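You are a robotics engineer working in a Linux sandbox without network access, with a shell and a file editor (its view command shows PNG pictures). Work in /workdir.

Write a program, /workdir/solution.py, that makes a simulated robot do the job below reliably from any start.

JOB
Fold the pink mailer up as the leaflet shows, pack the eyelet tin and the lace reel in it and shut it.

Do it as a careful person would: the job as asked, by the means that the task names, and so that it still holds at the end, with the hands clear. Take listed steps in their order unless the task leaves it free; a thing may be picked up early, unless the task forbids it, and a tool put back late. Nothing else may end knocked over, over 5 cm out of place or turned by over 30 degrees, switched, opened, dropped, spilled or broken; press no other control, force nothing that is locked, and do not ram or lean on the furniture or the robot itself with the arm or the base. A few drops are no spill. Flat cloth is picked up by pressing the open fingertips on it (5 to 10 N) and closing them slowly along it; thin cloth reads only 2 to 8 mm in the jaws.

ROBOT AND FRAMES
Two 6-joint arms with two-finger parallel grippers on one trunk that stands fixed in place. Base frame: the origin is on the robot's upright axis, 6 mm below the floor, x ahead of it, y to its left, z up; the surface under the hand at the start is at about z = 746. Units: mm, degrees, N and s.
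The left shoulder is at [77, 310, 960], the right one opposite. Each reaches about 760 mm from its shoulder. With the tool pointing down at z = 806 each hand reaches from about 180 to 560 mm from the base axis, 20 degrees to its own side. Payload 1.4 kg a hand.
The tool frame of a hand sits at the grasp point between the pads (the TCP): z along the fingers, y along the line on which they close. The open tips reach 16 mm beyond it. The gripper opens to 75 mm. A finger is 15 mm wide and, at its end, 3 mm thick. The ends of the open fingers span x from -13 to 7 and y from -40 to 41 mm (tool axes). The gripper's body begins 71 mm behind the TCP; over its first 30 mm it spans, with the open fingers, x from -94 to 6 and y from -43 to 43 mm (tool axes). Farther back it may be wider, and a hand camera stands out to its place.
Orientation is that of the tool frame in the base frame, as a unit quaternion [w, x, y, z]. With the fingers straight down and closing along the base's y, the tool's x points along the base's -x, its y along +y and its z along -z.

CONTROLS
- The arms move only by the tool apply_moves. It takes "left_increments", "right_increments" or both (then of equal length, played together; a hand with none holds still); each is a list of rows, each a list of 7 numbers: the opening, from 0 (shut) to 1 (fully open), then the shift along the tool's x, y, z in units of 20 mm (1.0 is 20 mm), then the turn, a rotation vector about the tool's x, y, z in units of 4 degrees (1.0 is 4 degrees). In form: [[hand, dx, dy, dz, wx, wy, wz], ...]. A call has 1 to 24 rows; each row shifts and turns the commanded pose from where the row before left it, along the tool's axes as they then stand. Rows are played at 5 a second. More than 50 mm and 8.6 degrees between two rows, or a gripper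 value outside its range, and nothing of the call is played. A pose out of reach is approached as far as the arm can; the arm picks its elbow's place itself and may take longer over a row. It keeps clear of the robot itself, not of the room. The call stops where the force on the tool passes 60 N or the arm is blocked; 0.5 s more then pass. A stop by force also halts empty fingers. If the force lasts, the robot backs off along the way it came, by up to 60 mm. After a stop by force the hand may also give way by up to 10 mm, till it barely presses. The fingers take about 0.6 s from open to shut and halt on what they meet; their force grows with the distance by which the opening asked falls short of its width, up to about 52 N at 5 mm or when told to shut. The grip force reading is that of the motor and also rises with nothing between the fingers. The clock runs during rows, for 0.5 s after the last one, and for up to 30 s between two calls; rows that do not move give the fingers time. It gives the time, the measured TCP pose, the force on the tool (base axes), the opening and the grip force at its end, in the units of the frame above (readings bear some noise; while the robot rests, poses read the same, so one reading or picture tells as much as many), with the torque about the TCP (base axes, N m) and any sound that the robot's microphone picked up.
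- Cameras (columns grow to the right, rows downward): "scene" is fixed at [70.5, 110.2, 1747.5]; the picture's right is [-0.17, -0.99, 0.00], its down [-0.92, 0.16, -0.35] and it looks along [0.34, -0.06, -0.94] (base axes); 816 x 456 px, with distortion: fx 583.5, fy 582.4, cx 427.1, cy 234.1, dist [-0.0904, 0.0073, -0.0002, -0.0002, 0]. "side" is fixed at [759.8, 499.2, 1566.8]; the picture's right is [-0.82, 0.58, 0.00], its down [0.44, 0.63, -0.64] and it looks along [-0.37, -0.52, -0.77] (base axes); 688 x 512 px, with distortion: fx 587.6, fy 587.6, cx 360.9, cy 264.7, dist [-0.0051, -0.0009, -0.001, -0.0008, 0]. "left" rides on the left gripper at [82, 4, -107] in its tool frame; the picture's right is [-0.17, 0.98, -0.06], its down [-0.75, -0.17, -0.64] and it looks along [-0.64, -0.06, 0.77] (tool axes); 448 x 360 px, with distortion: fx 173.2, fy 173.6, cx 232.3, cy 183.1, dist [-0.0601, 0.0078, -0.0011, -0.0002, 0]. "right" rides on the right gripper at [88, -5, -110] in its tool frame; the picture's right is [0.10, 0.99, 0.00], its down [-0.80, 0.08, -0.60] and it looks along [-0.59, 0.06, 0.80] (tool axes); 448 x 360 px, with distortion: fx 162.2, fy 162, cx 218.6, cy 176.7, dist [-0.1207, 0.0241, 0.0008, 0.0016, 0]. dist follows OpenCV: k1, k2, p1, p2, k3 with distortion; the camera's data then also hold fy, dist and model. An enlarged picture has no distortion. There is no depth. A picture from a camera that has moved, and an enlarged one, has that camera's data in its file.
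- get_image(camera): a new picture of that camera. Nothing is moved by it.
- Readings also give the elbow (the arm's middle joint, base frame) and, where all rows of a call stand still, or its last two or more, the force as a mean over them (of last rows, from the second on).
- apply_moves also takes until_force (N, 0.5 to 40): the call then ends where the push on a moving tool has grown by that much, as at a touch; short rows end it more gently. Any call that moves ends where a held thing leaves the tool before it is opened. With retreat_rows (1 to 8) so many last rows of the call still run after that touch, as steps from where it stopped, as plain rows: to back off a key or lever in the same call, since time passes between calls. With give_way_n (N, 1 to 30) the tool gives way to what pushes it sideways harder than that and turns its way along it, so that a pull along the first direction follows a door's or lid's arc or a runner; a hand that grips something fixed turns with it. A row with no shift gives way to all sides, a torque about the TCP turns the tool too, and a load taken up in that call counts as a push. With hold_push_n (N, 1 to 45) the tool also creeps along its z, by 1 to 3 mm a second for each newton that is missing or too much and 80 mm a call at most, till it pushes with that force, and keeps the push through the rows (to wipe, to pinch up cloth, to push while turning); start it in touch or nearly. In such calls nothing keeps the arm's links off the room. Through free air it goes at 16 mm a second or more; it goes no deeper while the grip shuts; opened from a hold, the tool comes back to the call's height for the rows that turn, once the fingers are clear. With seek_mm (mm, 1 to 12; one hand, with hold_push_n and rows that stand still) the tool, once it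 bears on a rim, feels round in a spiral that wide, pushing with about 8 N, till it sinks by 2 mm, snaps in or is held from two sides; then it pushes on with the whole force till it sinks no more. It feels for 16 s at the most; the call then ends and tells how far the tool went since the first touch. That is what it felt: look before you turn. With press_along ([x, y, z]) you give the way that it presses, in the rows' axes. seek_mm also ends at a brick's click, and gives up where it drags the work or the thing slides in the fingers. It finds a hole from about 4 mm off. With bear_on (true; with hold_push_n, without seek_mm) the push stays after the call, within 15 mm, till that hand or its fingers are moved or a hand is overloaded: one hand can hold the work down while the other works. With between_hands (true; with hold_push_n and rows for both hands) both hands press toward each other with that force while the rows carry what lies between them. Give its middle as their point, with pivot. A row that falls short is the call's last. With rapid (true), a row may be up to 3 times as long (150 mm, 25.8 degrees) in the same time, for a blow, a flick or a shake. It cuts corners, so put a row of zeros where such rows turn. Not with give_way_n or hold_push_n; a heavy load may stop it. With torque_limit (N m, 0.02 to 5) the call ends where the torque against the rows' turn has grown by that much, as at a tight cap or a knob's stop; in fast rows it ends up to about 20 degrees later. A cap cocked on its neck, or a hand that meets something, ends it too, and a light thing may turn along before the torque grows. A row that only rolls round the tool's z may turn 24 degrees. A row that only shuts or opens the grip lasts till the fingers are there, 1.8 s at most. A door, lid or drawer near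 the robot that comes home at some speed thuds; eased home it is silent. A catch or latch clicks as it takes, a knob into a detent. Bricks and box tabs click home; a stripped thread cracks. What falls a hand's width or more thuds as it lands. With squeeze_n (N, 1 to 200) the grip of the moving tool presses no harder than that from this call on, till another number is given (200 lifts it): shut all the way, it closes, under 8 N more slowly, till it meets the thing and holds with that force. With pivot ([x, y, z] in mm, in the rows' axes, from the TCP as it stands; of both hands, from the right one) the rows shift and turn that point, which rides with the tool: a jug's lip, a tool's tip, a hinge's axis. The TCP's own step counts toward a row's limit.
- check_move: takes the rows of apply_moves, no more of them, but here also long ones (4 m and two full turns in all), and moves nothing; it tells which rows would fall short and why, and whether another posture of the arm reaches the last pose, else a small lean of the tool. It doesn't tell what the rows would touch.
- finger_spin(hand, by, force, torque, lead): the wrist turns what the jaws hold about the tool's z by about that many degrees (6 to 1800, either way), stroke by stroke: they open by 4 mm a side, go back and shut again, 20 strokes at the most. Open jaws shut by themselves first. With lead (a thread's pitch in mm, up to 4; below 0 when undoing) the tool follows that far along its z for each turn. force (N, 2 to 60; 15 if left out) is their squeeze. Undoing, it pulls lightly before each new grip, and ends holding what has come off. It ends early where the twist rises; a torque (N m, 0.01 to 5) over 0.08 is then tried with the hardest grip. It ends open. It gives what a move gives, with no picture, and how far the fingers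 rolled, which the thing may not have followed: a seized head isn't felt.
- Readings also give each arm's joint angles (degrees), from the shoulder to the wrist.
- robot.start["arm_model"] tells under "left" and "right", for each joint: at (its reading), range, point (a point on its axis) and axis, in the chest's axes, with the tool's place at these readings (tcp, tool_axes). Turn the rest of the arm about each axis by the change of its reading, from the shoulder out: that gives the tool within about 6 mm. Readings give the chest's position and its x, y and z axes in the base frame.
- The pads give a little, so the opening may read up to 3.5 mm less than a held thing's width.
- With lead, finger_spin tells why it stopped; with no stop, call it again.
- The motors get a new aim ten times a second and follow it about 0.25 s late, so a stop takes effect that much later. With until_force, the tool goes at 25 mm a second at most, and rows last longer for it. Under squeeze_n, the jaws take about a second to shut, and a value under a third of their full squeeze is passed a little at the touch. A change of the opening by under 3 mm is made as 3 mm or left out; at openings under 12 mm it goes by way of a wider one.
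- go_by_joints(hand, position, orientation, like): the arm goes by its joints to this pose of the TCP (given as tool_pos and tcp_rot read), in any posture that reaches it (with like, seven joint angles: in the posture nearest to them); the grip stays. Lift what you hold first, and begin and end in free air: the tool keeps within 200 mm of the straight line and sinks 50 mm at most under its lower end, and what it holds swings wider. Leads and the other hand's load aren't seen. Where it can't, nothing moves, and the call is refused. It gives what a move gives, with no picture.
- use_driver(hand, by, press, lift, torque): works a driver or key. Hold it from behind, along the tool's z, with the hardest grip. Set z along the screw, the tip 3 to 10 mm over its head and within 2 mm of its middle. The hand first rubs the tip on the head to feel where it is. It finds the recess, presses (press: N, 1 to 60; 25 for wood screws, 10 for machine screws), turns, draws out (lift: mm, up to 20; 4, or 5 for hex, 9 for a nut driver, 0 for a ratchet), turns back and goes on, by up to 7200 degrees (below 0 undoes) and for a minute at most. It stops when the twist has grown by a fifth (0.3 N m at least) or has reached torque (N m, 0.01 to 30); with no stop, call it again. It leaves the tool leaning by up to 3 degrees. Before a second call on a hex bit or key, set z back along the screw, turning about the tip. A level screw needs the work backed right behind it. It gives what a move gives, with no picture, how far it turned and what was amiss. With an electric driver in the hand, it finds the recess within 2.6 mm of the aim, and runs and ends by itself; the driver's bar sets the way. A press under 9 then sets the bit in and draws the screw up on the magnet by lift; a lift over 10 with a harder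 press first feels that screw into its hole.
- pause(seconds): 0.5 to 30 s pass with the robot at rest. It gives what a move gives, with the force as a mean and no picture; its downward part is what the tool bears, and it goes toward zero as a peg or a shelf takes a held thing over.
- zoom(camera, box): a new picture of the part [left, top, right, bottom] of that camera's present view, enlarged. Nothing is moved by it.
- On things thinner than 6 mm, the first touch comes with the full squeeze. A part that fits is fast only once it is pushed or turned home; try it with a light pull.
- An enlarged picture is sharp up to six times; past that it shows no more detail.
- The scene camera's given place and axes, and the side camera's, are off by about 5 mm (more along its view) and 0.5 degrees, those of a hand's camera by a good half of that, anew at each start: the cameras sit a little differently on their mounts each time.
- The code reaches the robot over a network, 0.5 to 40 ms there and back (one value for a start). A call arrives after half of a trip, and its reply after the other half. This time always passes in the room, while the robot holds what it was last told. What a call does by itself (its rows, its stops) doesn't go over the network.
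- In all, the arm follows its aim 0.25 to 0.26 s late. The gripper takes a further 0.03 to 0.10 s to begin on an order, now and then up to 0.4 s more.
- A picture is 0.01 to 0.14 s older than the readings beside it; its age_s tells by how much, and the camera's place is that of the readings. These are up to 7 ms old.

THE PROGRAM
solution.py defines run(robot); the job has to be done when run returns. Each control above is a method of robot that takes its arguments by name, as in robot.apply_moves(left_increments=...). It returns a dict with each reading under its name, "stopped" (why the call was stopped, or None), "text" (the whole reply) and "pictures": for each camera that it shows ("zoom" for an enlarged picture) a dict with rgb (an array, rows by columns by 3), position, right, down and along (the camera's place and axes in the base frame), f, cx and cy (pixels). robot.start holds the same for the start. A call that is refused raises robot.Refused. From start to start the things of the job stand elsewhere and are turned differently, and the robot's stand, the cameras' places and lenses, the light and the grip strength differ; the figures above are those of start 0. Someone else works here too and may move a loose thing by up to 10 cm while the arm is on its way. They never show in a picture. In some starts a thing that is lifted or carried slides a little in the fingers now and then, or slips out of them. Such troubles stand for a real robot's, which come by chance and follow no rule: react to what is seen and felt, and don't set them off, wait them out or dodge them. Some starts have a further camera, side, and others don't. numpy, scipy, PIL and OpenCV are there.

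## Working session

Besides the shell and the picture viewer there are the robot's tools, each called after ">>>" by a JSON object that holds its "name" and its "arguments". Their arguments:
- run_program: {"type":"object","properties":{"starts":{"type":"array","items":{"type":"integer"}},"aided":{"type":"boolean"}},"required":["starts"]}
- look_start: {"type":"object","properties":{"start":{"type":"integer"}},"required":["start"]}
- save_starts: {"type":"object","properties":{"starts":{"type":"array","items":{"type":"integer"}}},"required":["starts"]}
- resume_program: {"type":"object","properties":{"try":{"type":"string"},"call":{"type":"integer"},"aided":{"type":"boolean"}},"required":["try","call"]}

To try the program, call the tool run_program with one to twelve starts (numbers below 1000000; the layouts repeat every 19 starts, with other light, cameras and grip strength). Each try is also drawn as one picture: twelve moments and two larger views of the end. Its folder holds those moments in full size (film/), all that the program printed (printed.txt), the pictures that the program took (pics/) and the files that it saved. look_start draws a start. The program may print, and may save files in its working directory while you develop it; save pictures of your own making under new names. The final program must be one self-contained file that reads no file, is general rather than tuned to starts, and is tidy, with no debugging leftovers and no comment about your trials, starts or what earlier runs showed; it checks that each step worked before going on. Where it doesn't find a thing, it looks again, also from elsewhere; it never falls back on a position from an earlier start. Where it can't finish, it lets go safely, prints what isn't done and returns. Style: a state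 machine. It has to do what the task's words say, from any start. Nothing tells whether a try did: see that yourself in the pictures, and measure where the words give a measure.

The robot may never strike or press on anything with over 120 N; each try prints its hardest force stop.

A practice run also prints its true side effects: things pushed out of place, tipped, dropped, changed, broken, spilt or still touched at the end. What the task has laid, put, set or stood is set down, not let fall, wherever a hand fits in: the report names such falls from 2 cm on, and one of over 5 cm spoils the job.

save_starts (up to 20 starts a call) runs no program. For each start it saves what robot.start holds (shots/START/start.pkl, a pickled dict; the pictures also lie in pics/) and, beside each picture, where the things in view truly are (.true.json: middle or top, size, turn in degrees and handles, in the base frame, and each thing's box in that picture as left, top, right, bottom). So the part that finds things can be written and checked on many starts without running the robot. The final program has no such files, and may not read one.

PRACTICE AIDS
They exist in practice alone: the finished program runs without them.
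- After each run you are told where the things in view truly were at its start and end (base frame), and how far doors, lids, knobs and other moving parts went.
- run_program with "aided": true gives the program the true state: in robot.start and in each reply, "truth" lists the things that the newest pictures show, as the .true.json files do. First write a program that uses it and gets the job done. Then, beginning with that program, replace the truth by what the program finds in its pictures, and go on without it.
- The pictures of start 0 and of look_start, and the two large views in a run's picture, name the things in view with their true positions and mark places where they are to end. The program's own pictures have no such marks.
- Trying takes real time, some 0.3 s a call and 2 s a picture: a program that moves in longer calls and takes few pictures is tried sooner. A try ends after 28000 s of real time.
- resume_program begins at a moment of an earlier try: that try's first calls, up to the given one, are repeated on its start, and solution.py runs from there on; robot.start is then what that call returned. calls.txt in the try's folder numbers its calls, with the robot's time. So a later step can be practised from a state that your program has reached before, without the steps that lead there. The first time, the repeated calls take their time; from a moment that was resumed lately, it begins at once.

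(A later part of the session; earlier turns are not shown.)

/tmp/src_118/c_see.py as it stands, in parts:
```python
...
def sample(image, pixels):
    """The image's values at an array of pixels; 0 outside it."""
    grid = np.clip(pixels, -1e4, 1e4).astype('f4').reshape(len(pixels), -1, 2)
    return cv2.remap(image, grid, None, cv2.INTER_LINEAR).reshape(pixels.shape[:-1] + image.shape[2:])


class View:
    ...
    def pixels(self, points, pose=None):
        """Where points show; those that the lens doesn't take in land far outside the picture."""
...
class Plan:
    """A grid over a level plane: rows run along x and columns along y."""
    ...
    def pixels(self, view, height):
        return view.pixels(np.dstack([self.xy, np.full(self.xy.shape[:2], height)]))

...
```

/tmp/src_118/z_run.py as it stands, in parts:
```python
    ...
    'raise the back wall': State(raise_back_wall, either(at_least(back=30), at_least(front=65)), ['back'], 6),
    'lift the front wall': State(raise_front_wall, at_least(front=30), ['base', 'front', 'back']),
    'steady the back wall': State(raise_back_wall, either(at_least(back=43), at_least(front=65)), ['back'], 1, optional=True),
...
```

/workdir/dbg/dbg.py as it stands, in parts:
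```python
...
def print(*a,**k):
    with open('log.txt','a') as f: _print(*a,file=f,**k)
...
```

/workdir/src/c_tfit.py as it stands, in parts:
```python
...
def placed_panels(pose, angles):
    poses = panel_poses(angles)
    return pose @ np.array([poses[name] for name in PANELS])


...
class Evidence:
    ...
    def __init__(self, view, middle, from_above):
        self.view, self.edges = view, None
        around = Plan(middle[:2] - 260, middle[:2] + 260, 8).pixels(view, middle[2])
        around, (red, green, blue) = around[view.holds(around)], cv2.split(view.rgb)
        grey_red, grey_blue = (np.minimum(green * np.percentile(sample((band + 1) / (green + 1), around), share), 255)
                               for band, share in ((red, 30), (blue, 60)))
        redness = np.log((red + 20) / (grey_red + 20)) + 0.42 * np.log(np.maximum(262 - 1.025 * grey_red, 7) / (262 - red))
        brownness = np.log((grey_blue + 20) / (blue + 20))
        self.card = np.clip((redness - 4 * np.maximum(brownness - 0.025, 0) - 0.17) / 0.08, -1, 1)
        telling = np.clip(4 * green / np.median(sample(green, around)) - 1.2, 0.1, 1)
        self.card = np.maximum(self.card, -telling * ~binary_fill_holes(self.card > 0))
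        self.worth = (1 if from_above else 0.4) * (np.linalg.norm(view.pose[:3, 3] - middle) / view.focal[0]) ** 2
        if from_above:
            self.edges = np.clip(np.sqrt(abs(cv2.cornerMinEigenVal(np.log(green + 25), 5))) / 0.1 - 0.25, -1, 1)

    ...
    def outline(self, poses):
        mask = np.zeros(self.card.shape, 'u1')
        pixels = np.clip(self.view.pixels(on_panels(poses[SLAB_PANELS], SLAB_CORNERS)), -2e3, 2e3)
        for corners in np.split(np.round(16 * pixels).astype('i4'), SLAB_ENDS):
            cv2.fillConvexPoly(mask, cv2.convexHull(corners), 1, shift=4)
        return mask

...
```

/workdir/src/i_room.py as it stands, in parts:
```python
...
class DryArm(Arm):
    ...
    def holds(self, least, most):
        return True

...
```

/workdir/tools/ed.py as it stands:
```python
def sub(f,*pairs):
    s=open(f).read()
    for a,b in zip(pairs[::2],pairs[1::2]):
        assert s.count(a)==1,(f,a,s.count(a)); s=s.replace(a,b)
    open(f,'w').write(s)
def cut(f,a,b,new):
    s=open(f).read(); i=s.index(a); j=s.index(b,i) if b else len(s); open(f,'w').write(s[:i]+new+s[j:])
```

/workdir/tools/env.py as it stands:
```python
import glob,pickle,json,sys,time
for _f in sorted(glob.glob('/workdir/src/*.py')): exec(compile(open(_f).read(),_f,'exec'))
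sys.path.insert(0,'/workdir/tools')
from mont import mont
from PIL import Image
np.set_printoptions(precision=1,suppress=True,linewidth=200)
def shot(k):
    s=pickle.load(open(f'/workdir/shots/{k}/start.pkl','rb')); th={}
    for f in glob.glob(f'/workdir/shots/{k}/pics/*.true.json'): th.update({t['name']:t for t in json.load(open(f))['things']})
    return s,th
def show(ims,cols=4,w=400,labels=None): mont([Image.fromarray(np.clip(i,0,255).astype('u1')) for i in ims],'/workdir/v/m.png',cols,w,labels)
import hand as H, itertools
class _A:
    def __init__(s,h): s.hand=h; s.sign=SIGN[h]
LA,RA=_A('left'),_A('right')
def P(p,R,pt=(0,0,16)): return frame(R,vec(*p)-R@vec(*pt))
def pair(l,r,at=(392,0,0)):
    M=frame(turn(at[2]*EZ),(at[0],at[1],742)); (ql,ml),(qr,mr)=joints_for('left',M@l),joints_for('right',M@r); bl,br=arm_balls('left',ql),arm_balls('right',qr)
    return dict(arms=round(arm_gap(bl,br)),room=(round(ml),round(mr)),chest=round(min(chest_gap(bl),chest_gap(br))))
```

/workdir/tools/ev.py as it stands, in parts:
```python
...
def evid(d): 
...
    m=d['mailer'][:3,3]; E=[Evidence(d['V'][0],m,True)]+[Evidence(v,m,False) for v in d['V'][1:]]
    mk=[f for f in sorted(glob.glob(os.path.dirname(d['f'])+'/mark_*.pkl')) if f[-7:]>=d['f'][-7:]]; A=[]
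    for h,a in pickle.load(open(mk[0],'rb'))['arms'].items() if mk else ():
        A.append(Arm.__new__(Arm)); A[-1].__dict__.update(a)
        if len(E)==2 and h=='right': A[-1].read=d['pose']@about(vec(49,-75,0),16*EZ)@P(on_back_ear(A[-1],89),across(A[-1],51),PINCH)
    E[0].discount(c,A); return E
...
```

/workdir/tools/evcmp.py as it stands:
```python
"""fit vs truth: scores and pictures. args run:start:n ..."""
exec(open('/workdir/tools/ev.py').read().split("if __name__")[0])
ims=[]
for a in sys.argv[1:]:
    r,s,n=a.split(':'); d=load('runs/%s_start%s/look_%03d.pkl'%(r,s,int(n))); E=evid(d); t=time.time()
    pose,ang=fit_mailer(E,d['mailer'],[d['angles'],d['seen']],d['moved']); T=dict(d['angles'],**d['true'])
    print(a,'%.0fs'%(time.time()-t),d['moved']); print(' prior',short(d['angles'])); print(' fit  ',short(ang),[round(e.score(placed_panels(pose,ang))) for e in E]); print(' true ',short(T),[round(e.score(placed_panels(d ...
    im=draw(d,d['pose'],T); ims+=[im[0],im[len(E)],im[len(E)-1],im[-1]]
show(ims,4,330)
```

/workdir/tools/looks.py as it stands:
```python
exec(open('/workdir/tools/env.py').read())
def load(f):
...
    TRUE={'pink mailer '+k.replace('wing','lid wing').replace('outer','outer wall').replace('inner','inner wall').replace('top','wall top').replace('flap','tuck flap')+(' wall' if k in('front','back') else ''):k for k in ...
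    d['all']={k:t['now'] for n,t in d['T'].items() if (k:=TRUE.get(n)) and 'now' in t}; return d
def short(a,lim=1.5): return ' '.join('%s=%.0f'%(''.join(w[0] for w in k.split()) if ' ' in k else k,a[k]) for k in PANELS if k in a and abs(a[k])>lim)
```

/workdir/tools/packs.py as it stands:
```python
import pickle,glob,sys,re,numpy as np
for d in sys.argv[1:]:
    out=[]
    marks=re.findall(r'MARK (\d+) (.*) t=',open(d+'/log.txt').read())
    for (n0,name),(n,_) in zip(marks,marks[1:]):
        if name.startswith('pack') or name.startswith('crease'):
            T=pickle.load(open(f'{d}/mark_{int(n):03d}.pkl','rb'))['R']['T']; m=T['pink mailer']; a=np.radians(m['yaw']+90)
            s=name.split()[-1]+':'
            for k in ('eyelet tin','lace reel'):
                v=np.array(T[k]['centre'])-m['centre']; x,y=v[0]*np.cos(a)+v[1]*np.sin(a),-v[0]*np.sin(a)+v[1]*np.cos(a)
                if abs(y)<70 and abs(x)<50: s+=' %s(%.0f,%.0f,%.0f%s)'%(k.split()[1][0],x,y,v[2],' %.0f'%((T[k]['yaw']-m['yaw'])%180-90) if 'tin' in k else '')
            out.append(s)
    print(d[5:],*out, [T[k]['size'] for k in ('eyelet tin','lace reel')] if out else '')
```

```bash
cd /workdir && python3 tools/evcmp.py 128:223:190 128:223:201 128:223:253 && cat dbg/dbg.py
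```

```text
128:223:190 5s ['base', 'front', 'back']
 prior front=55 back=38 flap=4 lfe=2 lbe=88 lw=2 li=2 rfe=4 rbe=92 rw=2 ro=2 rt=2 ri=-4
 fit   base=-2 front=30 back=38 flap=6 lfe=6 lbe=88 lw=2 lt=2 li=2 rfe=4 rbe=92 rw=2 ro=2 rt=2 ri=-4 [85877, 29505, 29053]
 true  front=55 back=38 flap=4 lfe=2 lbe=86 rfe=4 rbe=90 [80312, 28292, 28265]
128:223:201 5s ['back']
 prior base=-2 front=30 back=42 flap=6 lfe=6 lbe=88 lw=2 lt=2 li=2 rfe=4 rbe=92 rw=2 ro=2 rt=2 ri=-4
 fit   front=28 back=45 flap=6 lfe=6 lbe=88 lw=2 lt=4 li=-2 rfe=4 rbe=92 rw=2 ro=2 rt=2 ri=-4 [85388, 29554, 30108]
 true  base=-2 front=30 back=42 flap=6 lfe=6 lbe=86 rfe=4 rbe=90 [84879, 29277, 29987]
128:223:253 4s ['base']
 prior front=53 back=40 lfe=6 lbe=88 lo=6 lt=-4 li=-6 rfe=4 rbe=90 ro=4 rt=2 ri=-10
 fit   base=-2 front=29 back=41 flap=4 lfe=10 lbe=88 lw=-2 lo=4 li=-6 rfe=6 rbe=90 ro=6 ri=-10 [86299, 29120, 30086]
 true  front=53 back=40 lfe=6 lbe=86 rfe=4 rbe=90 [80442, 28249, 28903]


# ======== debugging wrapper ========
import pickle, time, traceback, sys
np.set_printoptions(precision=1,suppress=True,linewidth=200)
_print=print
def print(*a,**k):
    with open('log.txt','a') as f: _print(*a,file=f,**k)
TRUE={'pink mailer '+k.replace('wing','lid wing').replace('outer','outer wall').replace('inner','inner wall').replace('top','wall top').replace('flap','tuck flap')+(' wall' if k in('front','back') else ''):k for k in PANELS}
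def short(a,lim=1.5): return ' '.join(('%s=%.1f' if k in CFG.get('exact',()) else '%s=%.0f')%(''.join(w[0] for w in k.split()) if ' ' in k else k,a[k]) for k in PANELS if k in a and abs(a[k])>lim)
class Count:
    def __init__(s,robot): s.robot=robot; s.start=robot.start; s.n=0; s.Refused=robot.Refused; s.T={}; s.new={}; s.t=0; s.W=None; s.note(robot.start); s.trace=(); s.side=None
    def note(s,r):
        s.t=r.get('t',s.t)
        for t in r.get('truth',[]):
            if 'now' in t or 'now' not in s.T.get(t['name'],{}): s.T[t['name']]=s.new[t['name']]=t
        ex=[l for l in r.get('text','').split('\n') if l and not l.startswith(('stops so far','t:','left_','right_','chest')) and 'joints allow' not in l]
        if ex and s.n and 'pictures' not in r or ex and not r.get('pictures'): print('  TEXT',s.n,[e[:150] for e in ex])
    def __getattr__(s,k):
        f=getattr(s.robot,k)
        def g(**kw): s.n+=1; r=f(**kw); s.note(r); return r
        return g
    def angles(s,new=False): return {k:t['now'] for n,t in (s.new if new else s.T).items() if (k:=TRUE.get(n)) and 'now' in t}
    def pose(s,name='pink mailer'):
        m=s.T[name]; return (np.eye(4) if s.W is None else s.W)@frame(turn(EZ*(m['yaw']+90*(name=='pink mailer'))),m['centre'])
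def side_zoom(job,half=150,p=(20,0,50)):
    R=job.robot; box=apply(job.mailer,vec(*p)+half*np.array([(1,0,0),(-1,0,0),(0,1,0),(0,-1,0),(0,0,1),(0,0,-1)]))
    if R.side is None: job.scene(box)
    else: R.zoom(camera='side',box=R.side.box_round(box))
def peek(job,cams=('left','right'),tag=''):
    R=job.robot
    if cams: R.new={}
    for c in cams:
        if c=='side': side_zoom(job,*CFG.get('zoom',()))
        else: R.get_image(camera=c)
    if 'pink mailer' in R.T:
        d=inverse(job.mailer)@R.pose(); print('     ==',tag,R.n,d[:3,3].round(),'%.0f'%turn_of(d[:3,:3])[2],R.T['pink mailer']['tilt'] or '',short(R.angles(True)))
_play=Body.play
def play(s,**o):
    f=traceback.extract_stack()[-2]; k=CFG.get('fine',{}).get(f.name)
    while k and max(len(a.queue) for a in s.arms.values())>k:
        keep={h:(a.queue[k:],a.goal,a.force) for h,a in s.arms.items()}
        for a in s.arms.values(): a.queue=a.queue[:k]
        _play(s,**o); o={}; print('  fine',*['%s %s w%.0f'%(h[0],a.place().round(),a.width) for h,a in s.arms.items()],end=''); peek(JOB,['side'])
        for h,a in s.arms.items(): a.queue=keep[h][0]
    mv=[a for a in s.arms.values() if a.queue]; _play(s,**o)
    if s.robot.trace and mv:
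        f=traceback.extract_stack()[-2]
        if f.name=='look': return
        fm=lambda v,k='%.0f':','.join(k%x for x in v)
        print(f.name[:8],*['%s %s off %s F %s w%.0f |'%(a.hand[0],fm(a.place()+a.lag()),fm(-a.lag()),fm(a.force@a.work[:3,:3],'%.1f'),a.width) for a in mv],end='')
        peek(JOB,[mv[0].hand if c=='own' else OTHER[mv[0].hand] if c=='other' else c for c in s.robot.trace])
Body.play=play
_vinit=View.__init__
VIEWS=[]
def vinit(s,picture,pose): _vinit(s,picture,pose); s.picture=picture; VIEWS.append(s); del VIEWS[:-3]
View.__init__=vinit
def pack_view(v): return dict(v.picture,rgb=cv2.imencode('.png',v.picture['rgb'])[1],pose=v.pose)
def slim(v): return v and dict(v.picture,rgb=v.picture['rgb'].shape,pose=v.pose)
def fat(d): return d and View(dict(d,rgb=np.zeros(d['rgb'],'u1')),d['pose'])
_see=Job.see_mailer
def see(job,moved,*arms):
    R=job.robot; R.new={}
    if R.T or CFG.get('sides'): side_zoom(job,130)
    VIEWS.clear(); pose,ang,match,above=_see(job,moved,*arms); views=VIEWS[:]; aided='pink mailer' in R.T
    pickle.dump(dict(views=[pack_view(v) for v in views],moved=moved,angles=dict(job.angles),seen=job.seen,mailer=job.mailer,true=R.angles(True) if aided else ang,pose=R.pose() if aided else pose,T=R.T,W=R.W,things={k:t and tuple(t) for k,t in job.things.items()}),open('look_%03d.pkl'%R.n,'wb'))
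    txt='  see %d (%.0f,%.0f,%.0f) %s'%(R.n,*pose[:2,3],turn_of(pose[:3,:3])[2],short({k:a for k,a in ang.items() if k in moved or abs(a-job.angles[k])>6},-1))
    if aided:
        d=inverse(pose)@R.pose(); bad={k:a for k,a in R.angles(True).items() if abs(a-ang[k])>6 and k.split()[-1] not in('top','inner')}
        if bad: txt+=' TRUE '+short(bad,-1)
        if np.hypot(*d[:2,3])>2.6 or abs(d[1,0])>.03 or R.T['pink mailer']['tilt']: txt+=' POSE %s %.0f tilt %s'%(d[:3,3].round(),turn_of(d[:3,:3])[2],R.T['pink mailer']['tilt'])
    print(txt+' MATCH %.2f'%match*int(match<.8 and len(arms)>1)); return pose,ang,match,above
Job.see_mailer=see
_find=find_thing
def tell(R,name,t): print('  thing',R.n,name[-4:],*(['%.2f'%t.match,t.place[:2].round(),'%.0f'%t.yaw,*(['err',e.round()] if name in R.T and np.hypot(*(e:=(t.place-R.pose(name)[:3,3])[:2]))>3 else [])] if t else ['LOST']))
def find_thing(view,table,name,*near):
    t=_find(view,table,name,*near)
    if near and near[1]<100: tell(JOB.robot,name,t)
    return t
_look=Job.look
def look(job,*a):
    _look(job,*a); R=job.robot; old=R.__dict__.get('things',{})
    for name,t in job.things.items():
        if name not in old or bool(t)!=bool(old[name]) or t and np.linalg.norm(t.place-old[name].place)>5: tell(R,name,t)
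    R.things=dict(job.things)
Job.look=look
_choose=choose
def choose(options,cost,margin):
    t=time.process_time(); o,m=_choose(options,cost,margin); f=traceback.extract_stack()[-2].name
    if any(g.name=='preparations' for g in traceback.extract_stack()) and f!='best_spot': return o,m
    print('  choose',f,'(%.0f,%.0f,%.0f)'%(*o[:2,3],turn_of(o[:3,:3])[2]) if f=='best_spot' else '%s h%.0f l%.0f w%.0f a%.0f'%o[:5] if isinstance(o,Grasp) else '%s h%.0f l%.0f w%.0f a%.0f'%o[0][:5]+' to %s %.0f'%(o[1][:2],o[3]) if f=='set_aside' else getattr(o,'hand',o),'m=%.0f %.0fs'%(m,time.process_time()-t)); return o,m
def mark(job,name):
    R=job.robot; T=job.table
    d=dict(job={k:v for k,v in job.__dict__.items() if k not in('robot','body','left','right','overview','table','things')},things={k:t and tuple(t) for k,t in job.things.items()},table=T and (T.height,*(cv2.imencode('.png',m.astype('u1'))[1] for m in (T.clutter,T.from_edge<0))),overview=slim(job.overview),side=slim(R.side),arms={h:a.__dict__ for h,a in job.body.arms.items()},R=dict(n=R.n,T=R.T,W=R.W),name=name)
    pickle.dump(d,open('mark_%03d.pkl'%R.n,'wb')); print('MARK',R.n,name,'t=%.0f'%R.t)
def restore(d,R):
    job=Job.__new__(Job); job.clicked={h for h in HANDS if d['job']['angles'][h+' outer']>80}; job.tries=Counter(); job.failures=0; job.held=None; job.missed_at=np.zeros(3); job.match=1; job.seen=dict(d['job']['angles']); job.__dict__.update(d['job']); job.robot=R; R.__dict__.update(d['R']); job.overview=fat(d['overview']); R.side=fat(d['side'])
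    job.things={k:t and Thing(*t) for k,t in d['things'].items()}; T=job.table=Table.__new__(Table); T.height=d['table'][0]; T.clutter,off=(cv2.imdecode(m,0) for m in d['table'][1:]); T.from_clutter,T.from_edge=distance_from(T.clutter),distance_from(off)
    b=job.body=Body.__new__(Body); b.robot=R; b.news=''; b.arms={h:Arm.__new__(Arm) for h in HANDS}
    for h in HANDS: b.arms[h].__dict__.update(d['arms'][h])
    job.left,job.right=b.left,b.right=b.arms.values(); return job
class Stop(BaseException): pass
def hit(name,keys): return any(k in name for k in keys)
_perform=perform
def perform(job,name,*a):
    R=job.robot; mark(job,name)
    if hit(name,CFG.get('stop',())): raise Stop
    R.trace=CFG.get('cams',('own',)) if hit(name,CFG.get('trace',())) else ()
    _perform(job,name,*a)
    if hit(name,CFG.get('once',())): mark(job,'end'); raise Stop
_let_go=let_go
def let_go(job):
    print('TROUBLE',job.left.width,job.right.width,[(f.name,f.line[:70]) for f in traceback.extract_tb(sys.exc_info()[2])[1:] if f.name not in('to','add','by','play','<lambda>')]); _let_go(job)
_set=Job.set_mailer
def set_mailer(job,pose):
    R=job.robot; first=job.mailer is None; _set(job,pose)
    if first and 'pink mailer' in R.T: R.W=None; R.W=job.mailer@inverse(R.pose()); print('W',R.W[:3,3],pose[:3,3],'%.0f'%turn_of(pose[:3,:3])[2])
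Job.set_mailer=set_mailer
def run(robot):
    global JOB
    R=Count(robot)
    if RESUME:
        job=restore(min(map(pickle.loads,RESUME),key=lambda d:sum(abs(d['arms'][h]['read']-reading(robot.start,h)).sum() for h in HANDS)),R)
    else:
        job=Job(R); p=robot.start['pictures'].get('side'); R.side=p and View(p,camera_pose(p))
    if RESUME and CFG.get('fresh',1): job.tries=Counter()
    JOB=job; job.angles.update(CFG.get('angles',{}))
    try: work(job); mark(job,'end'); _print('left:',states_left(job)[:1],short(R.angles()))
    except Stop: pass
_fit=fit_arm
def fit_arm(*a):
    m=_fit(*a); print('fit',a[0].hand,m[1],m[0][0][0]); return m
```

View /workdir/v/m.png

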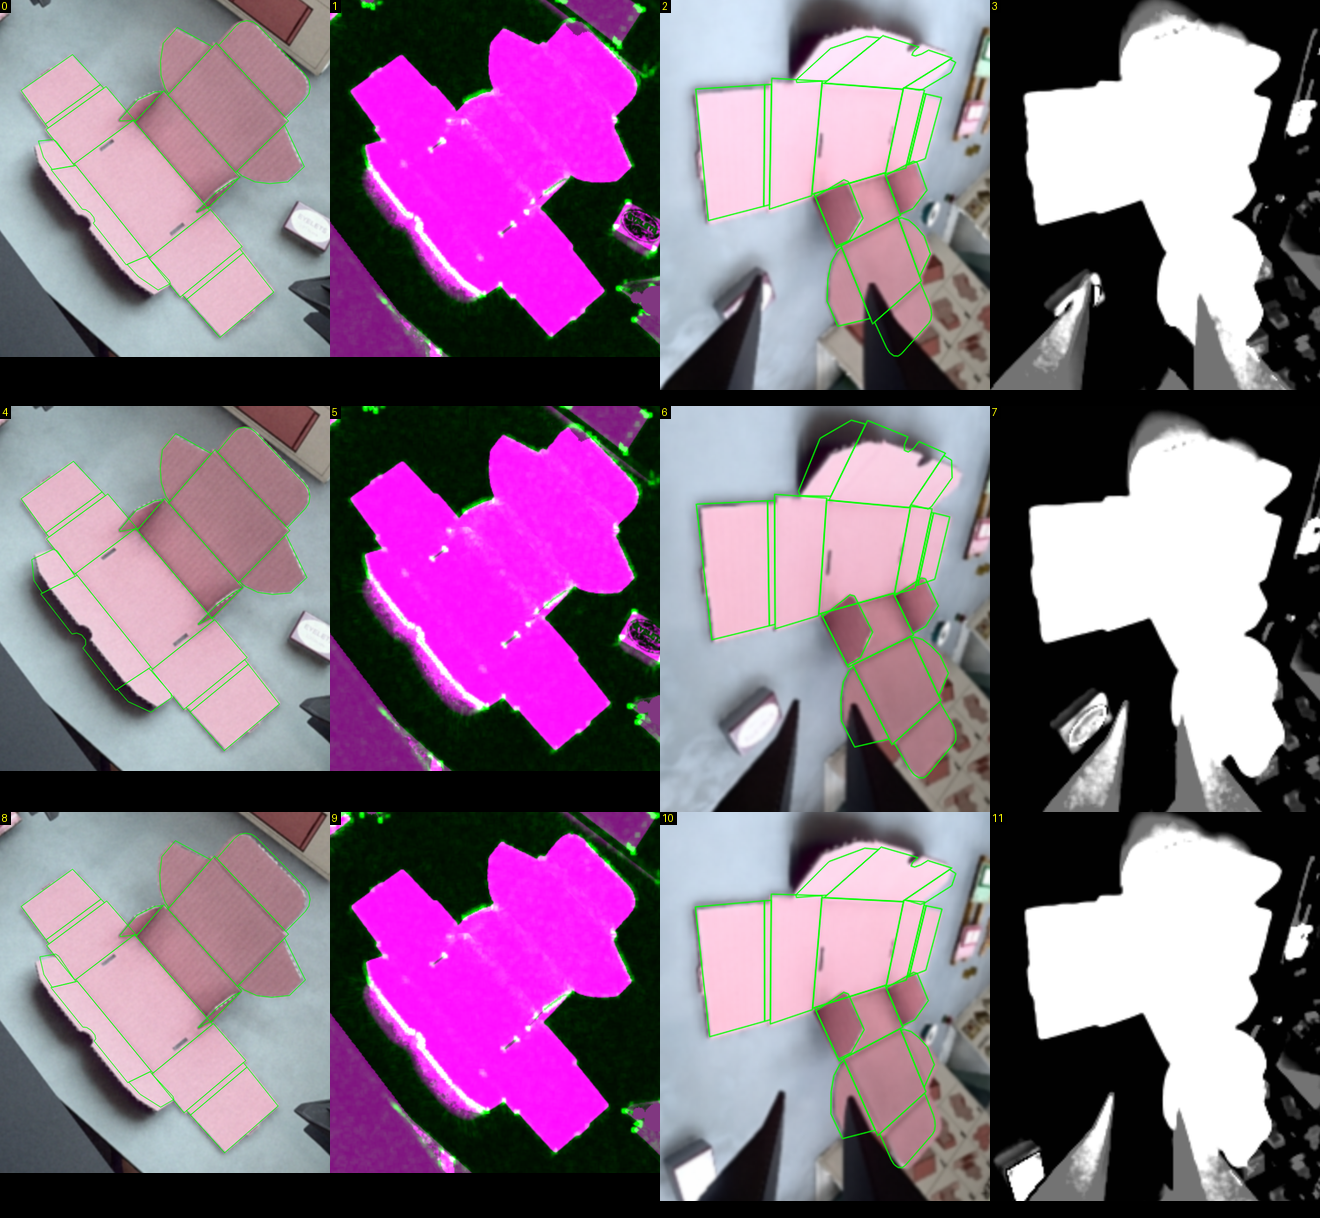

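```bash
cd /workdir && cat tools/ev.py; cat tools/ev3.py; nproc; ls -d runs/12[5-8]_* | wc -l; du -sh runs; df -h /workdir | tail -1
```

```text
exec(open('/workdir/tools/looks.py').read())
import multiprocessing as mp, os
cv2.setNumThreads(1)
def evid(d): 
    T=pickle.load(open(sorted(glob.glob(os.path.dirname(d['f'])+'/mark_*.pkl'))[-1],'rb'))['table']; c=Table.__new__(Table); c.height=T[0]; c.from_clutter,c.from_edge=(distance_from(cv2.imdecode(t,0)) for t in T[1:])
    m=d['mailer'][:3,3]; E=[Evidence(d['V'][0],m,True)]+[Evidence(v,m,False) for v in d['V'][1:]]
    mk=[f for f in sorted(glob.glob(os.path.dirname(d['f'])+'/mark_*.pkl')) if f[-7:]>=d['f'][-7:]]; A=[]
    for h,a in pickle.load(open(mk[0],'rb'))['arms'].items() if mk else ():
        A.append(Arm.__new__(Arm)); A[-1].__dict__.update(a)
        if len(E)==2 and h=='right': A[-1].read=d['pose']@about(vec(49,-75,0),16*EZ)@P(on_back_ear(A[-1],89),across(A[-1],51),PINCH)
    E[0].discount(c,A); return E
def spoil(d,f):
    if os.environ.get('SPOIL'):
        r=np.random.default_rng(int(f[-7:-4])); a=r.uniform(0,360); d['mailer']=frame(origin=(100*cos(a),100*sin(a),0))@d['mailer']@frame(turn(r.uniform(-30,30)*EZ))
def one(f):
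    d=load(f); t=time.time(); spoil(d,f); E=evid(d); pose,ang=fit_mailer(E,d['mailer'],[d['angles'],d.get('seen',d['angles'])],d['moved']); e=inverse(d['pose'])@pose; p=inverse(d['pose'])@d['mailer']
    for h in HANDS:
        for a in (ang,d['true']):
            if h+' top' in d['true'] and h+' inner' in d['true']: a[h+' inner']+=a[h+' top']; a[h+' top']=0
    if np.hypot(*e[:2,3])<2 and abs(e[1,0])<.02 and all(abs(ang[k]-a)<5 for k,a in d['true'].items()): return
    return '%s prior %s err %s %.1f | %s | %.1fs'%(f[5:-4].replace('start','').replace('look_',''),p[:2,3].round(),e[:2,3],turn_of(e[:3,:3])[2],' '.join('%s%s %.0f/%.0f'%('*'*(k in d['moved']),''.join(w[0] for w in k.split()) if ' ' in k else k,ang[k],a) for k,a in d['true'].items() if abs(ang[k]-a)>3.5),time.time()-t)
def draw(d,pose,ang):
    ims=[]
    for E in evid(d):
        im=E.view.rgb.clip(0,255).astype('u1').copy(); im=cv2.resize(im,None,fx=2,fy=2); P=placed_panels(pose,ang); pts=[]
        for T,(*_,o) in zip(P,PANELS.values()): px=E.view.pixels(apply(T,o))*2+.5; pts.append(px); cv2.polylines(im,[np.round(px*16).astype('i4')],True,(0,255,0),1,cv2.LINE_AA,4)
        c=np.vstack(pts); lo=np.maximum(c.min(0)-40,0).astype(int); hi=(c.max(0)+40).astype(int); ev=np.dstack([E.card*127+128,E.card*127+128 if E.edges is None else E.edges*200+55,E.card*127+128]); ev=cv2.resize(ev,None,fx=2,fy=2)
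        ims+=[im[lo[1]:hi[1],lo[0]:hi[0]],ev[lo[1]:hi[1],lo[0]:hi[0]]]
    return ims[::2]+ims[1::2]
if __name__=='__main__':
    if sys.argv[1]=='show':
        d=load(sys.argv[2]); pose,ang=fit_mailer(evid(d),d['mailer'],[d['angles'],d.get('seen',d['angles'])],d['moved']); print(short(ang)); print(short(d['true'])); show(draw(d,pose,ang),3,450)
    else:
        for l in mp.Pool(2).imap(one,sys.argv[1:]):
            if l: print(l)
"""refit looks that follow a sane look; prints mismatches, old -> new. args: try dirs; env STEP= subsample of good ones"""
exec(open('/workdir/tools/ev.py').read().split("if __name__")[0])
import glob,re
def quality(E,P):
    x=E[0]; m=x.outline(P); pink=(x.card>0).astype('u1'); n,lab=cv2.connectedComponents(pink); own=np.isin(lab,np.unique(lab[(m>0)&(pink>0)]))
    return [np.mean([e.fill(P) for e in E]) if len(E)>2 else .9,(own&(cv2.dilate(m,np.ones((5,5)))==0)).sum()/m.sum()]+[cv2.mean(x.card,x.outline(P))[0] for x in E[1:]]
def two(a):
    f,mk,oldbad=a; d=load(f); seen=d.get('seen') or pickle.load(open(mk,'rb'))['job']['angles']
    t=time.time(); E=evid(d); pose,ang=fit_mailer(E,d['mailer'],[d['angles'],seen],d['moved']); P=placed_panels(pose,ang); e=inverse(d['pose'])@P[0]; t=time.time()-t
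    return f,e[:2,3],np.degrees(np.arctan2(-e[0,1],e[1,1])),quality(E,P),{k:(round(ang[k]),round(a)) for k,a in d['true'].items() if abs(ang[k]-a)>10 and not(85<a<92 and 'ear' in k) and not('wing' in k and a<2) and k.split()[-1] not in('top','inner')},t,oldbad,round(ang['base']),d['T']['pink mailer']['tilt']
jobs=[]; k=0
for r in sys.argv[1:]:
    sane=True
    for l in open(r+'/log.txt'):
        if l.startswith('MARK'): mk='%s/mark_%03d.pkl'%(r,int(l.split()[1]))
        if l.startswith('  see'):
            m=re.search(r'POSE \[ *(\S+) +(\S+) +(\S+)\]',l); bad=bool(m) and (np.hypot(float(m[1]),float(m[2]))>12 or 'base=' not in l and float(m[3])>5); k+=1
            if sane and (bad or 'lid=1' in l or k%int(os.environ.get('STEP',1))==0): jobs.append(('%s/look_%03d.pkl'%(r,int(l.split()[1])),mk,bad))
            sane=not bad
R=mp.Pool(2).map(two,jobs,2); E=np.array([np.hypot(*r[1]) for r in R]); np.set_printoptions(precision=2)
print(len(R),'err pct',np.percentile(E,[50,90,97]),'q',np.percentile([r[3][:3] for r in R if np.hypot(*r[1])<4],[0,5,50,95,100],axis=0).T,'t',np.mean([r[5] for r in R]))
for r in R:
    if np.hypot(*r[1])>3 or abs(r[2])>2 or r[4] or r[6] or r[3][0]<.7 and 1: print(r[0][5:-4].replace('start','').replace('look_',''),'WASBAD'*int(r[6]),r[1].round(),round(r[2]),round(r[3][0],2),r[4],*r[7:] if r[8] else ())
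2
26
13G	runs
/dev/vda        252G   15G   67G  18% /
```

```bash
cd /workdir && cat > tools/dark.py <<'EOF'
"""histogram of dark pixels inside/outside the true outline: brightness vs redness"""
exec(open('/workdir/tools/ev.py').read().split("if __name__")[0])
import glob
def two(f):
    d=load(f)
    if d['T']['pink mailer']['tilt']: return
    mk=[m for m in sorted(glob.glob(os.path.dirname(f)+'/mark_*.pkl')) if m[-7:]==f[-7:]]
    if not mk: return
    j=pickle.load(open(mk[0],'rb'))['job']; ang=dict(j['seen'],**d['true'])
    if '223' in f.split('/')[1] and ang['front']>20: ang['front']=50
    P=placed_panels(j['mailer'],ang); out=[]
    for i,E in enumerate(evid(d)):
        view=E.view; middle=d['mailer'][:3,3]
        around = Plan(middle[:2] - 260, middle[:2] + 260, 8).pixels(view, middle[2])
        around, (red, green, blue) = around[view.holds(around)], cv2.split(view.rgb)
        rel=green/np.median(sample(green,around)); m=E.outline(P); k=np.ones((5,5))
        grey=green*np.percentile(sample((red+1)/(green+1),around),30); redness=np.log((red+20)/(grey+20))
        ins=cv2.erode(m,k)>0; outs=(cv2.dilate(m,np.ones((41,41)))>0)&(cv2.dilate(m,k)==0)
        out.append([np.histogram2d(rel[s],redness[s],[[0,.15,.25,.35,.45,.55,.7,.9,9],[-9,.1,.15,.2,.25,.3,.35,.4,.5,.6,9]])[0] for s in (ins,outs)])
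    return f,np.array(out)
fs=[f for r in sys.argv[1:] for f in sorted(glob.glob(r+'/look_*.pkl'))[::2]]
R=[r for r in mp.Pool(2).map(two,fs,2) if r and len(r[1])==3]
pickle.dump(R,open('/tmp/dark.pkl','wb'))
np.set_printoptions(precision=0,suppress=True)
for name,sel in (('all',R),('223',[r for r in R if 'start223' in r[0]])):
  H=sum(r[1] for r in sel)/len(sel)
  for v,h in (('scene',H[0]),('hand',H[1]+H[2])):
    print(name,v,len(sel)); print(np.hstack([h[0],-np.ones((8,1)),h[1]]).astype(int))
EOF
timeout 550 python3 tools/dark.py runs/127_start* runs/128_start*
```

```text
all scene 359
[[    3     0     0     0     0     0     0     2    10   512    -1    23     4     2     2     3     9     2     1     0     0]
 [    7     0     1     1     2     3     4    22   110   481    -1    28    20    18     9    26    27    25    18     9     2]
 [    8     1     2     4     7    11    16   127   383   237    -1   117    47    19    15    38    76    61    32     8     1]
 [   74     2     5    10    15    21    34   509   356    69    -1   359    92     8    14    26    34    17     7    19     0]
 [   48     6    13    19    20    31   251   696   140    13    -1   883    36    12    57    24     6     2    18     9     0]
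 [   11    25    43    38    39   122   503   676    58     0    -1  1222    39    31    45     2     5     6    50     1     0]
 [   43    68    81    59   169   924  1288   412     2     0    -1  3983    70    20    13     7     4     7    12     1     1]
 [  437   630  1964  1863 12979 12815  2440   158     0     0    -1 15864    52    12     9    10     5     3     1     0     0]]
all hand 359
[[   26    22    22    20    21    19    14    14     8   296    -1   420   209   156   108    57    29    16     5     0     1]
 [   13    11     9     9     9     8     6    10    42   255    -1   266    72    47    31    16    18    12     3     0     0]
 [    3     3     3     4     6     9     7    54   133   187    -1   247    43    31    31    26    17    10     8     3     0]
 [    0     2     2     4     9    11    32   229   203    88    -1   370    85    39    47    40    19     8    14     3     0]
 [    2     2     3     7    16    42   202   439   142    26    -1   537    55    43    40    27    22    11    18     0     0]
 [    8     5    11    22    45   236   636   529    75     6    -1  1452    95    94    55    26    21    23    32     1     0]
 [   28    17    33    81   224   824   509   187     5     0    -1  4281   132    98    40    20    24    20    11     0     0]
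 [  296   415   838  3007  6320  2875   347     7     0     0    -1 13170   230   103    42    17     6     8     3     0     0]]
223 scene 6
[[    0     0     0     0     0     0     0     0     0     0    -1     0     0     0     0     1    11    22    36     8    11]
 [    0     0     0     0     0     0     0     0     0     0    -1     3     2    48   123   109    72    33    32    11    12]
 [    0     0     0     0     0     0     0     0     0     0    -1    77   135   163    38    10     4     3    27    16     0]
 [    0     0     0     0     0     0     0    24     1     0    -1   331    97     9    13     5     2     1    67   467     0]
 [    0     0     0     2     4     7    28   150     2     0    -1   396    22    15     5     2     2     1    12    10     0]
 [    0     8     9    16    32   226  1111   498     0     0    -1   867   146    33     4     2     1     0     2     2     0]
 [   20    38    43    54    87  4711  4422   347     0     0    -1  2642   700    46     1     3     3     3    15     4     0]
 [   27    22    55  1230 26546  7536     1     0     0     0    -1 20614    67    24    28    23     4     1     0     0     0]]
223 hand 6
[[    0     2     5    13    39    61    47    52     7     0    -1   332   245   433   464   196    54    20    36    19    37]
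 [   13     7    17     9     6     2     9    13     6    13    -1   138    44    75    59    19     9    10    20    18    12]
 [    0     0     0     3     6     7    11     3    48    44    -1   280    82    57    30    19    32    22    49    34     0]
 [    0     0     0     0     3    14     4   102    86    43    -1   682    58    69    54    39    27    20   164    91     0]
 [    0     0     3     1     6    14    10   377   110     9    -1   632    58    81    84    33    12     4    42     0     0]
 [    1     3    14    14    40   309   365   380     9     0    -1  1221   176    75    39    14     6    11     4     0     0]
 [    1     1    12    63   177  2330   727    12     0     0    -1  3532   351    30    14     8     9     4     8     0     0]
 [   27    26   616  4533 16980  1411     0     0     0     0    -1 15076    83    68    73    33     2     0     0     0     0]]
```

```bash
cd /workdir && cat tools/looks.py | head -20; STEP=3 timeout 570 python3 tools/ev3.py runs/128_start* > /tmp/base128.txt; cat /tmp/base128.txt | cut -c1-200
```

```text
exec(open('/workdir/tools/env.py').read())
def load(f):
    d=pickle.load(open(f,'rb')); d['f']=f; d['V']=[View(dict(v,rgb=cv2.imdecode(v['rgb'],1)),v['pose']) for v in d['views']]
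    TRUE={'pink mailer '+k.replace('wing','lid wing').replace('outer','outer wall').replace('inner','inner wall').replace('top','wall top').replace('flap','tuck flap')+(' wall' if k in('front','back') else ''):k for k in PANELS}
    d['all']={k:t['now'] for n,t in d['T'].items() if (k:=TRUE.get(n)) and 'now' in t}; return d
def short(a,lim=1.5): return ' '.join('%s=%.0f'%(''.join(w[0] for w in k.split()) if ' ' in k else k,a[k]) for k in PANELS if k in a and abs(a[k])>lim)
123 err pct [0.93 1.68 2.72] q [[0.8  0.89 0.93 0.98 0.99]
 [0.   0.   0.   0.01 0.01]
 [0.82 0.84 0.92 0.97 0.98]] t 3.311645678388394
128_195/325  [-2.  1.] -1 0.9 {'right back ear': (90, 76)}
128_200/387  [-2. -2.] 0 0.9 {'right back ear': (86, 75)} 0 1
128_209/270  [-1.  0.] 0 0.9 {'right back ear': (85, 74), 'right outer': (30, 0)}
128_211/356  [-2. -0.] 0 0.9 {'right back ear': (95, 70), 'right outer': (32, 0)}
128_214/304  [-1.  0.] 0 0.9 {'right back ear': (88, 74)}
128_217/505  [ 1. -1.] 1 0.91 {'left wing': (107, 96)}
128_217/556  [ 1. -2.] 1 0.94 {'left wing': (111, 96)}
128_223/213 WASBAD [-3.  1.] 0 0.9 {} 39 45
128_223/242 WASBAD [-2.  1.] 1 0.93 {} 40 44
128_223/265 WASBAD [-1.  1.] 0 0.94 {} 41 45
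128_224/363  [ 1. -0.] -1 0.93 {'right back ear': (94, 82)}
128_226/340  [-0. -0.] -1 0.92 {'right back ear': (94, 82)}
128_227/287  [-1.  0.] 0 0.9 {'right back ear': (91, 74)}
128_227/315  [ 3. -1.] -1 0.91 {}
128_227/359  [ 4. -1.] 0 0.88 {}
128_227/480  [ 2. -1.] 0 0.82 {'left wing': (110, 96)}
```

```bash
cd /workdir && cp -r src /tmp/src_128 && cat > /tmp/e1.py <<'EOF'
exec(open('/workdir/tools/ed.py').read())
sub('src/c_tfit.py', '''        self.card = np.clip((redness - 4 * np.maximum(brownness - 0.025, 0) - 0.17) / 0.08, -1, 1)
        telling = np.clip(4 * green / np.median(sample(green, around)) - 1.2, 0.1, 1)
        self.card = np.maximum(self.card, -telling * ~binary_fill_holes(self.card > 0))
''', '''        pinkness, light = redness - 4 * np.maximum(brownness - 0.025, 0) - 0.17, green / np.median(sample(green, around))
        shadow_tint = np.clip(pinkness, 0, 0.45 * np.maximum(0.7 - light, 0))
        telling = np.clip(4 * light - 1.2, 0.1, 1) * ~binary_fill_holes(pinkness > 0)
        self.card = np.clip((pinkness - shadow_tint) / 0.08, -telling, 1)
''')
EOF
python3 /tmp/e1.py; diff /tmp/src_128/c_tfit.py src/c_tfit.py; python3 tools/evcmp.py 128:223:190 128:223:201 128:223:253; STEP=3 timeout 540 python3 tools/ev3.py runs/128_start* > /tmp/new128.txt; cut -c1-200 /tmp/new128.txt
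```

```text
42,44c42,45
<         self.card = np.clip((redness - 4 * np.maximum(brownness - 0.025, 0) - 0.17) / 0.08, -1, 1)
<         telling = np.clip(4 * green / np.median(sample(green, around)) - 1.2, 0.1, 1)
<         self.card = np.maximum(self.card, -telling * ~binary_fill_holes(self.card > 0))
---
>         pinkness, light = redness - 4 * np.maximum(brownness - 0.025, 0) - 0.17, green / np.median(sample(green, around))
>         shadow_tint = np.clip(pinkness, 0, 0.45 * np.maximum(0.7 - light, 0))
>         telling = np.clip(4 * light - 1.2, 0.1, 1) * ~binary_fill_holes(pinkness > 0)
>         self.card = np.clip((pinkness - shadow_tint) / 0.08, -telling, 1)
128:223:190 5s ['base', 'front', 'back']
 prior front=55 back=38 flap=4 lfe=2 lbe=88 lw=2 li=2 rfe=4 rbe=92 rw=2 ro=2 rt=2 ri=-4
 fit   front=45 back=38 lid=2 flap=4 lfe=4 lbe=88 lw=2 lo=-2 lt=4 li=2 rbe=92 rw=2 ro=2 rt=2 ri=-4 [84402, 28920, 28443]
 true  front=55 back=38 flap=4 lfe=2 lbe=86 rfe=4 rbe=90 [80298, 27821, 27635]
128:223:201 5s ['back']
 prior base=-2 front=30 back=42 flap=6 lfe=6 lbe=88 lw=2 lt=2 li=2 rfe=4 rbe=92 rw=2 ro=2 rt=2 ri=-4
 fit   front=44 back=44 flap=6 lfe=2 lbe=88 lw=2 li=2 rfe=-2 rbe=90 rw=4 ro=2 rt=2 ri=-4 [83776, 29095, 29748]
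 true  base=-2 front=30 back=42 flap=6 lfe=6 lbe=86 rfe=4 rbe=90 [82237, 28767, 29074]
128:223:253 4s ['base']
 prior front=53 back=40 lfe=6 lbe=88 lo=6 lt=-4 li=-6 rfe=4 rbe=90 ro=4 rt=2 ri=-10
 fit   base=-2 front=47 back=40 lid=4 flap=-2 lfe=4 lbe=88 lw=-2 lo=6 lt=-4 li=-6 rfe=-2 rbe=90 rw=2 ro=4 rt=4 ri=-10 [84680, 28559, 29523]
 true  front=53 back=40 lfe=6 lbe=86 rfe=4 rbe=90 [80407, 27741, 28549]
123 err pct [0.92 1.76 2.4 ] q [[0.79 0.88 0.93 0.98 0.99]
 [0.   0.   0.   0.   0.  ]
 [0.79 0.84 0.91 0.97 0.98]] t 3.3377828404186216
128_195/325  [-1.  2.] 0 0.9 {'right back ear': (90, 76), 'right front ear': (110, 99)}
128_200/387  [ 0. -2.] 0 0.9 {'right back ear': (86, 75)} 0 1
128_209/270  [-1. -0.] 0 0.9 {'right back ear': (85, 74)}
128_211/356  [-0. -1.] 0 0.9 {'right back ear': (95, 70)}
128_214/304  [-0.  1.] 0 0.9 {'right back ear': (88, 74)}
128_217/505  [ 1. -1.] 1 0.9 {'left wing': (107, 96)}
128_217/556  [ 1. -2.] 1 0.94 {'left wing': (111, 96)}
128_223/213 WASBAD [0. 0.] 0 0.95 {} 43 45
128_223/242 WASBAD [-1. -0.] 1 0.93 {} 43 44
128_223/265 WASBAD [-1.  1.] 0 0.92 {} 41 45
128_226/340  [-0. -1.] -1 0.93 {'right back ear': (94, 82)}
128_227/287  [-0. -0.] 0 0.9 {'right back ear': (91, 74)}
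128_227/315  [ 3. -2.] -1 0.9 {}
128_227/359  [ 4. -0.] 0 0.88 {}
128_227/480  [ 2. -1.] 0 0.81 {'left wing': (110, 96)}
```

```bash
cd /workdir && sed -i "s/State(raise_front_wall, at_least(front=30)/State(raise_front_wall, at_least(front=25)/" src/z_run.py; ls -d runs/1[12]*_start* | sed 's/_start.*//' | uniq -c | tr '\n' ' '; (STEP=2 python3 tools/ev3.py runs/127_start* > /tmp/new127.txt 2>&1; cut -c1-200 /tmp/new127.txt)
```

```text
      1 runs/110       1 runs/111       1 runs/112       1 runs/113       1 runs/114       1 runs/115       1 runs/116       1 runs/117      12 runs/118       1 runs/119       1 runs/120       1 runs/121       1 runs/122       1 runs/123       1 runs/124       1 runs/125       1 runs/126      12 runs/127      12 runs/128 194 err pct [0.91 1.71 2.2 ] q [[0.76 0.88 0.94 0.97 0.98]
 [0.   0.   0.   0.   0.01]
 [0.79 0.83 0.91 0.96 0.97]] t 3.1264744173620165
127_191/323  [-1. -2.] 0 0.9 {'right back ear': (92, 74)} 0 1
127_193/303 WASBAD [-1. -0.] 0 0.85 {} 46 47
127_193/325  [ 1. -1.] 0 0.9 {'right back ear': (90, 76)}
127_193/346  [ 1. -1.] 0 0.9 {'right back ear': (84, 74)} 0 1
127_195/241  [ 0. -1.] 0 0.95 {'left outer': (12, 0)}
127_195/269  [ 0. -1.] 0 0.95 {'left outer': (12, 0)}
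127_195/283  [ 0. -1.] 0 0.95 {'left outer': (12, 0)}
127_195/297  [ 0. -1.] 0 0.95 {'left outer': (12, 0)}
127_196/307  [-0. -0.] 0 0.9 {'right back ear': (91, 76)}
127_196/329  [-0. -0.] 0 0.9 {'right back ear': (85, 74)}
127_196/448  [0. 0.] 1 0.9 {'left wing': (116, 98)}
127_196/469  [-0.  1.] 0 0.9 {'left wing': (116, 98)}
127_196/500  [-0.  0.] -1 0.89 {'left wing': (116, 98)}
127_200/367  [-1. -1.] 0 0.9 {'right back ear': (92, 77)} 0 1
127_200/388  [-0. -3.] 1 0.9 {} 0 1
127_200/508  [-1.  0.] 0 0.91 {'right wing': (114, 98)}
127_200/532  [-2. -0.] 0 0.91 {'right wing': (110, 98)}
127_201/313  [ 0. -1.] -1 0.9 {'right back ear': (90, 75)} 0 1
127_201/336  [-1. -0.] 0 0.9 {'right back ear': (86, 74)}
127_202/246  [0. 1.] 0 0.9 {'right back ear': (93, 78), 'lid': (-12, 0)}
127_202/268  [ 1. -0.] -1 0.9 {'lid': (-12, 0)}
127_202/390  [-1. -1.] -1 0.9 {'right wing': (112, 97)}
127_203/313  [ 0. -0.] 1 0.9 {'right back ear': (89, 75)}
127_205/314  [-0. -0.] 0 0.9 {'right back ear': (89, 74)}
127_205/336  [-0. -1.] 0 0.9 {'right back ear': (85, 71)}
```

```bash
cd /workdir && grep -c TROUBLE runs/128_*/log.txt | tr '\n' ' '; grep -h -B1 TROUBLE runs/128_start{195,200,209,211,214,217,219,224,225,226,227}/log.txt | cut -c1-200; python3 tools/sum.py 128_start217 330 | fold -w 230; python3 tools/packs.py runs/128_* | cut -c1-200
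```

```text
runs/128_start195/log.txt:0 runs/128_start200/log.txt:0 runs/128_start209/log.txt:0 runs/128_start211/log.txt:0 runs/128_start214/log.txt:0 runs/128_start217/log.txt:0 runs/128_start219/log.txt:0 runs/128_start223/log.txt:5 runs/128_start224/log.txt:0 runs/128_start225/log.txt:0 runs/128_start226/log.txt:1 runs/128_start227/log.txt:2 move the lace reel aside: the lace reel is not where it lay
TROUBLE 0.0 74.4 [('set_aside', 'pick_up(job, name, grasp)'), ('pick_up', "raise Trouble(f'the {name} is not where it lay')")]
--
pack the eyelet tin: the eyelet tin is not where it lay
TROUBLE 74.0 23.5 [('pack', 'pick_up(job, name, grasp)'), ('pick_up', "raise Trouble(f'the {name} is not where it lay')")]
--
pack the eyelet tin: the eyelet tin is not where it lay
TROUBLE 74.2 74.2 [('pack', 'pick_up(job, name, grasp)'), ('pick_up', "raise Trouble(f'the {name} is not where it lay')")]
## 128_start217 left: [] front=89 back=91 lid=92 flap=88 lfe=89 lbe=89 lw=96 lo=90 lt=95 li=84 rfe=89 rbe=89 rw=93 ro=90 rt=88 ri=92
347 shift | (L,None) (430,-10,-20); 356 press L tab home (428,-10,-20) back=89 TRUE rbe=73 rw=0 [click] (430,-9,-20) back=88 TRUE lw=-0 | (380,30,0); 373 shift | (L,None) (379,32,-0); 382 raise R outer (378,36,1) ro=51 rt=55 ri=2 
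| (410,-30,0); 399 shift | (L,None) (408,-29,1); 408 lock R inner (402,-29,1) back=87 ro=90 rt=95 ri=95; 427 press R tab home [click] (402,-30,1) back=88; 437 pack eyelet tin | R h-9 l35 w40 a0 m=-18 (401,-30,1); 451 pack lace ree
l | L h10 l35 w47 a0 (401,-30,1); 465 fold L wing (404,-30,1) lw=107 TRUE lw=96; 485 fold R wing (407,-30,1) rw=97 TRUE lw=96; 505 crease tuck flap (406,-30,2) flap=51 TRUE lw=96 | (390,-30,0); 517 shift | (L,None) (389,-26,1) TRU
E lw=96; 526 shut lid (384,-23,2) lid=52 flap=57 TRUE lw=96; 556 stand lid up (384,-23,1) lid=5 flap=61 TRUE lw=96; 567 shut lid (381,-23,0) lid=90 flap=89 TRUE lw=96; 593 end
128_start195 tin: t(0,30,10 -3) reel: t(0,30,10 -3) r(1,-27,10) flap: t(-2,29,10 -3) r(-2,-27,10) [[60.0, 42.0, 16.0], [49.0, 47.0, 17.0]]
128_start200 tin: tin: t(3,30,10 -1) reel: t(3,32,10 -2) r(1,-25,10) flap: t(7,34,10 -3) r(2,-24,10) [[56.0, 39.0, 18.0], [53.0, 50.0, 18.0]]
128_start209 tin: t(3,29,9 -1) reel: t(3,29,9 -1) r(1,-27,10) flap: t(1,28,9 0) r(0,-27,10) [[65.0, 45.0, 16.0], [51.0, 48.0, 18.0]]
128_start211 tin: t(-3,-31,10 2) reel: t(-3,-31,10 2) r(-1,23,10) flap: t(-3,-32,10 1) r(-2,23,10) [[56.0, 39.0, 18.0], [49.0, 46.0, 17.0]]
128_start214 tin: t(0,27,10 0) reel: t(-0,29,10 -2) r(3,-28,10) flap: t(-1,28,10 -2) r(1,-28,10) [[60.0, 42.0, 16.0], [49.0, 47.0, 17.0]]
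128_start217 tin: t(2,-30,9 8) reel: t(2,-30,9 8) r(-1,27,10) flap: t(-3,-30,9 8) r(-2,28,10) [[62.0, 43.0, 16.0], [50.0, 47.0, 17.0]]
128_start219 tin: tin: t(1,29,10 0) reel: t(1,29,10 0) r(3,-26,10) flap: t(9,30,10 -2) r(5,-25,10) [[56.0, 39.0, 18.0], [53.0, 50.0, 18.0]]
128_start223 
128_start224 tin: t(-0,27,10 -3) reel: t(-0,27,10 -3) r(0,-27,10) flap: t(-5,27,10 -2) r(-3,-28,10) [[61.0, 42.0, 17.0], [48.0, 46.0, 17.0]]
128_start225 tin: t(-3,29,9 0) reel: t(-2,30,9 -1) r(-1,-29,11) flap: t(-5,30,9 -1) r(-2,-29,11) [[57.0, 40.0, 17.0], [55.0, 52.0, 19.0]]
128_start226 tin: t(-2,28,10 -1) reel: t(-1,31,10 -2) r(3,-30,11) flap: t(-2,31,10 0) r(2,-30,11) [[65.0, 45.0, 18.0], [54.0, 51.0, 19.0]]
128_start227 tin: tin: tin: t(3,28,11 18) reel: t(3,32,11 16) r(3,-30,11) flap: t(2,32,11 16) r(3,-30,11) [[64.0, 45.0, 18.0], [52.0, 49.0, 18.0]]
```

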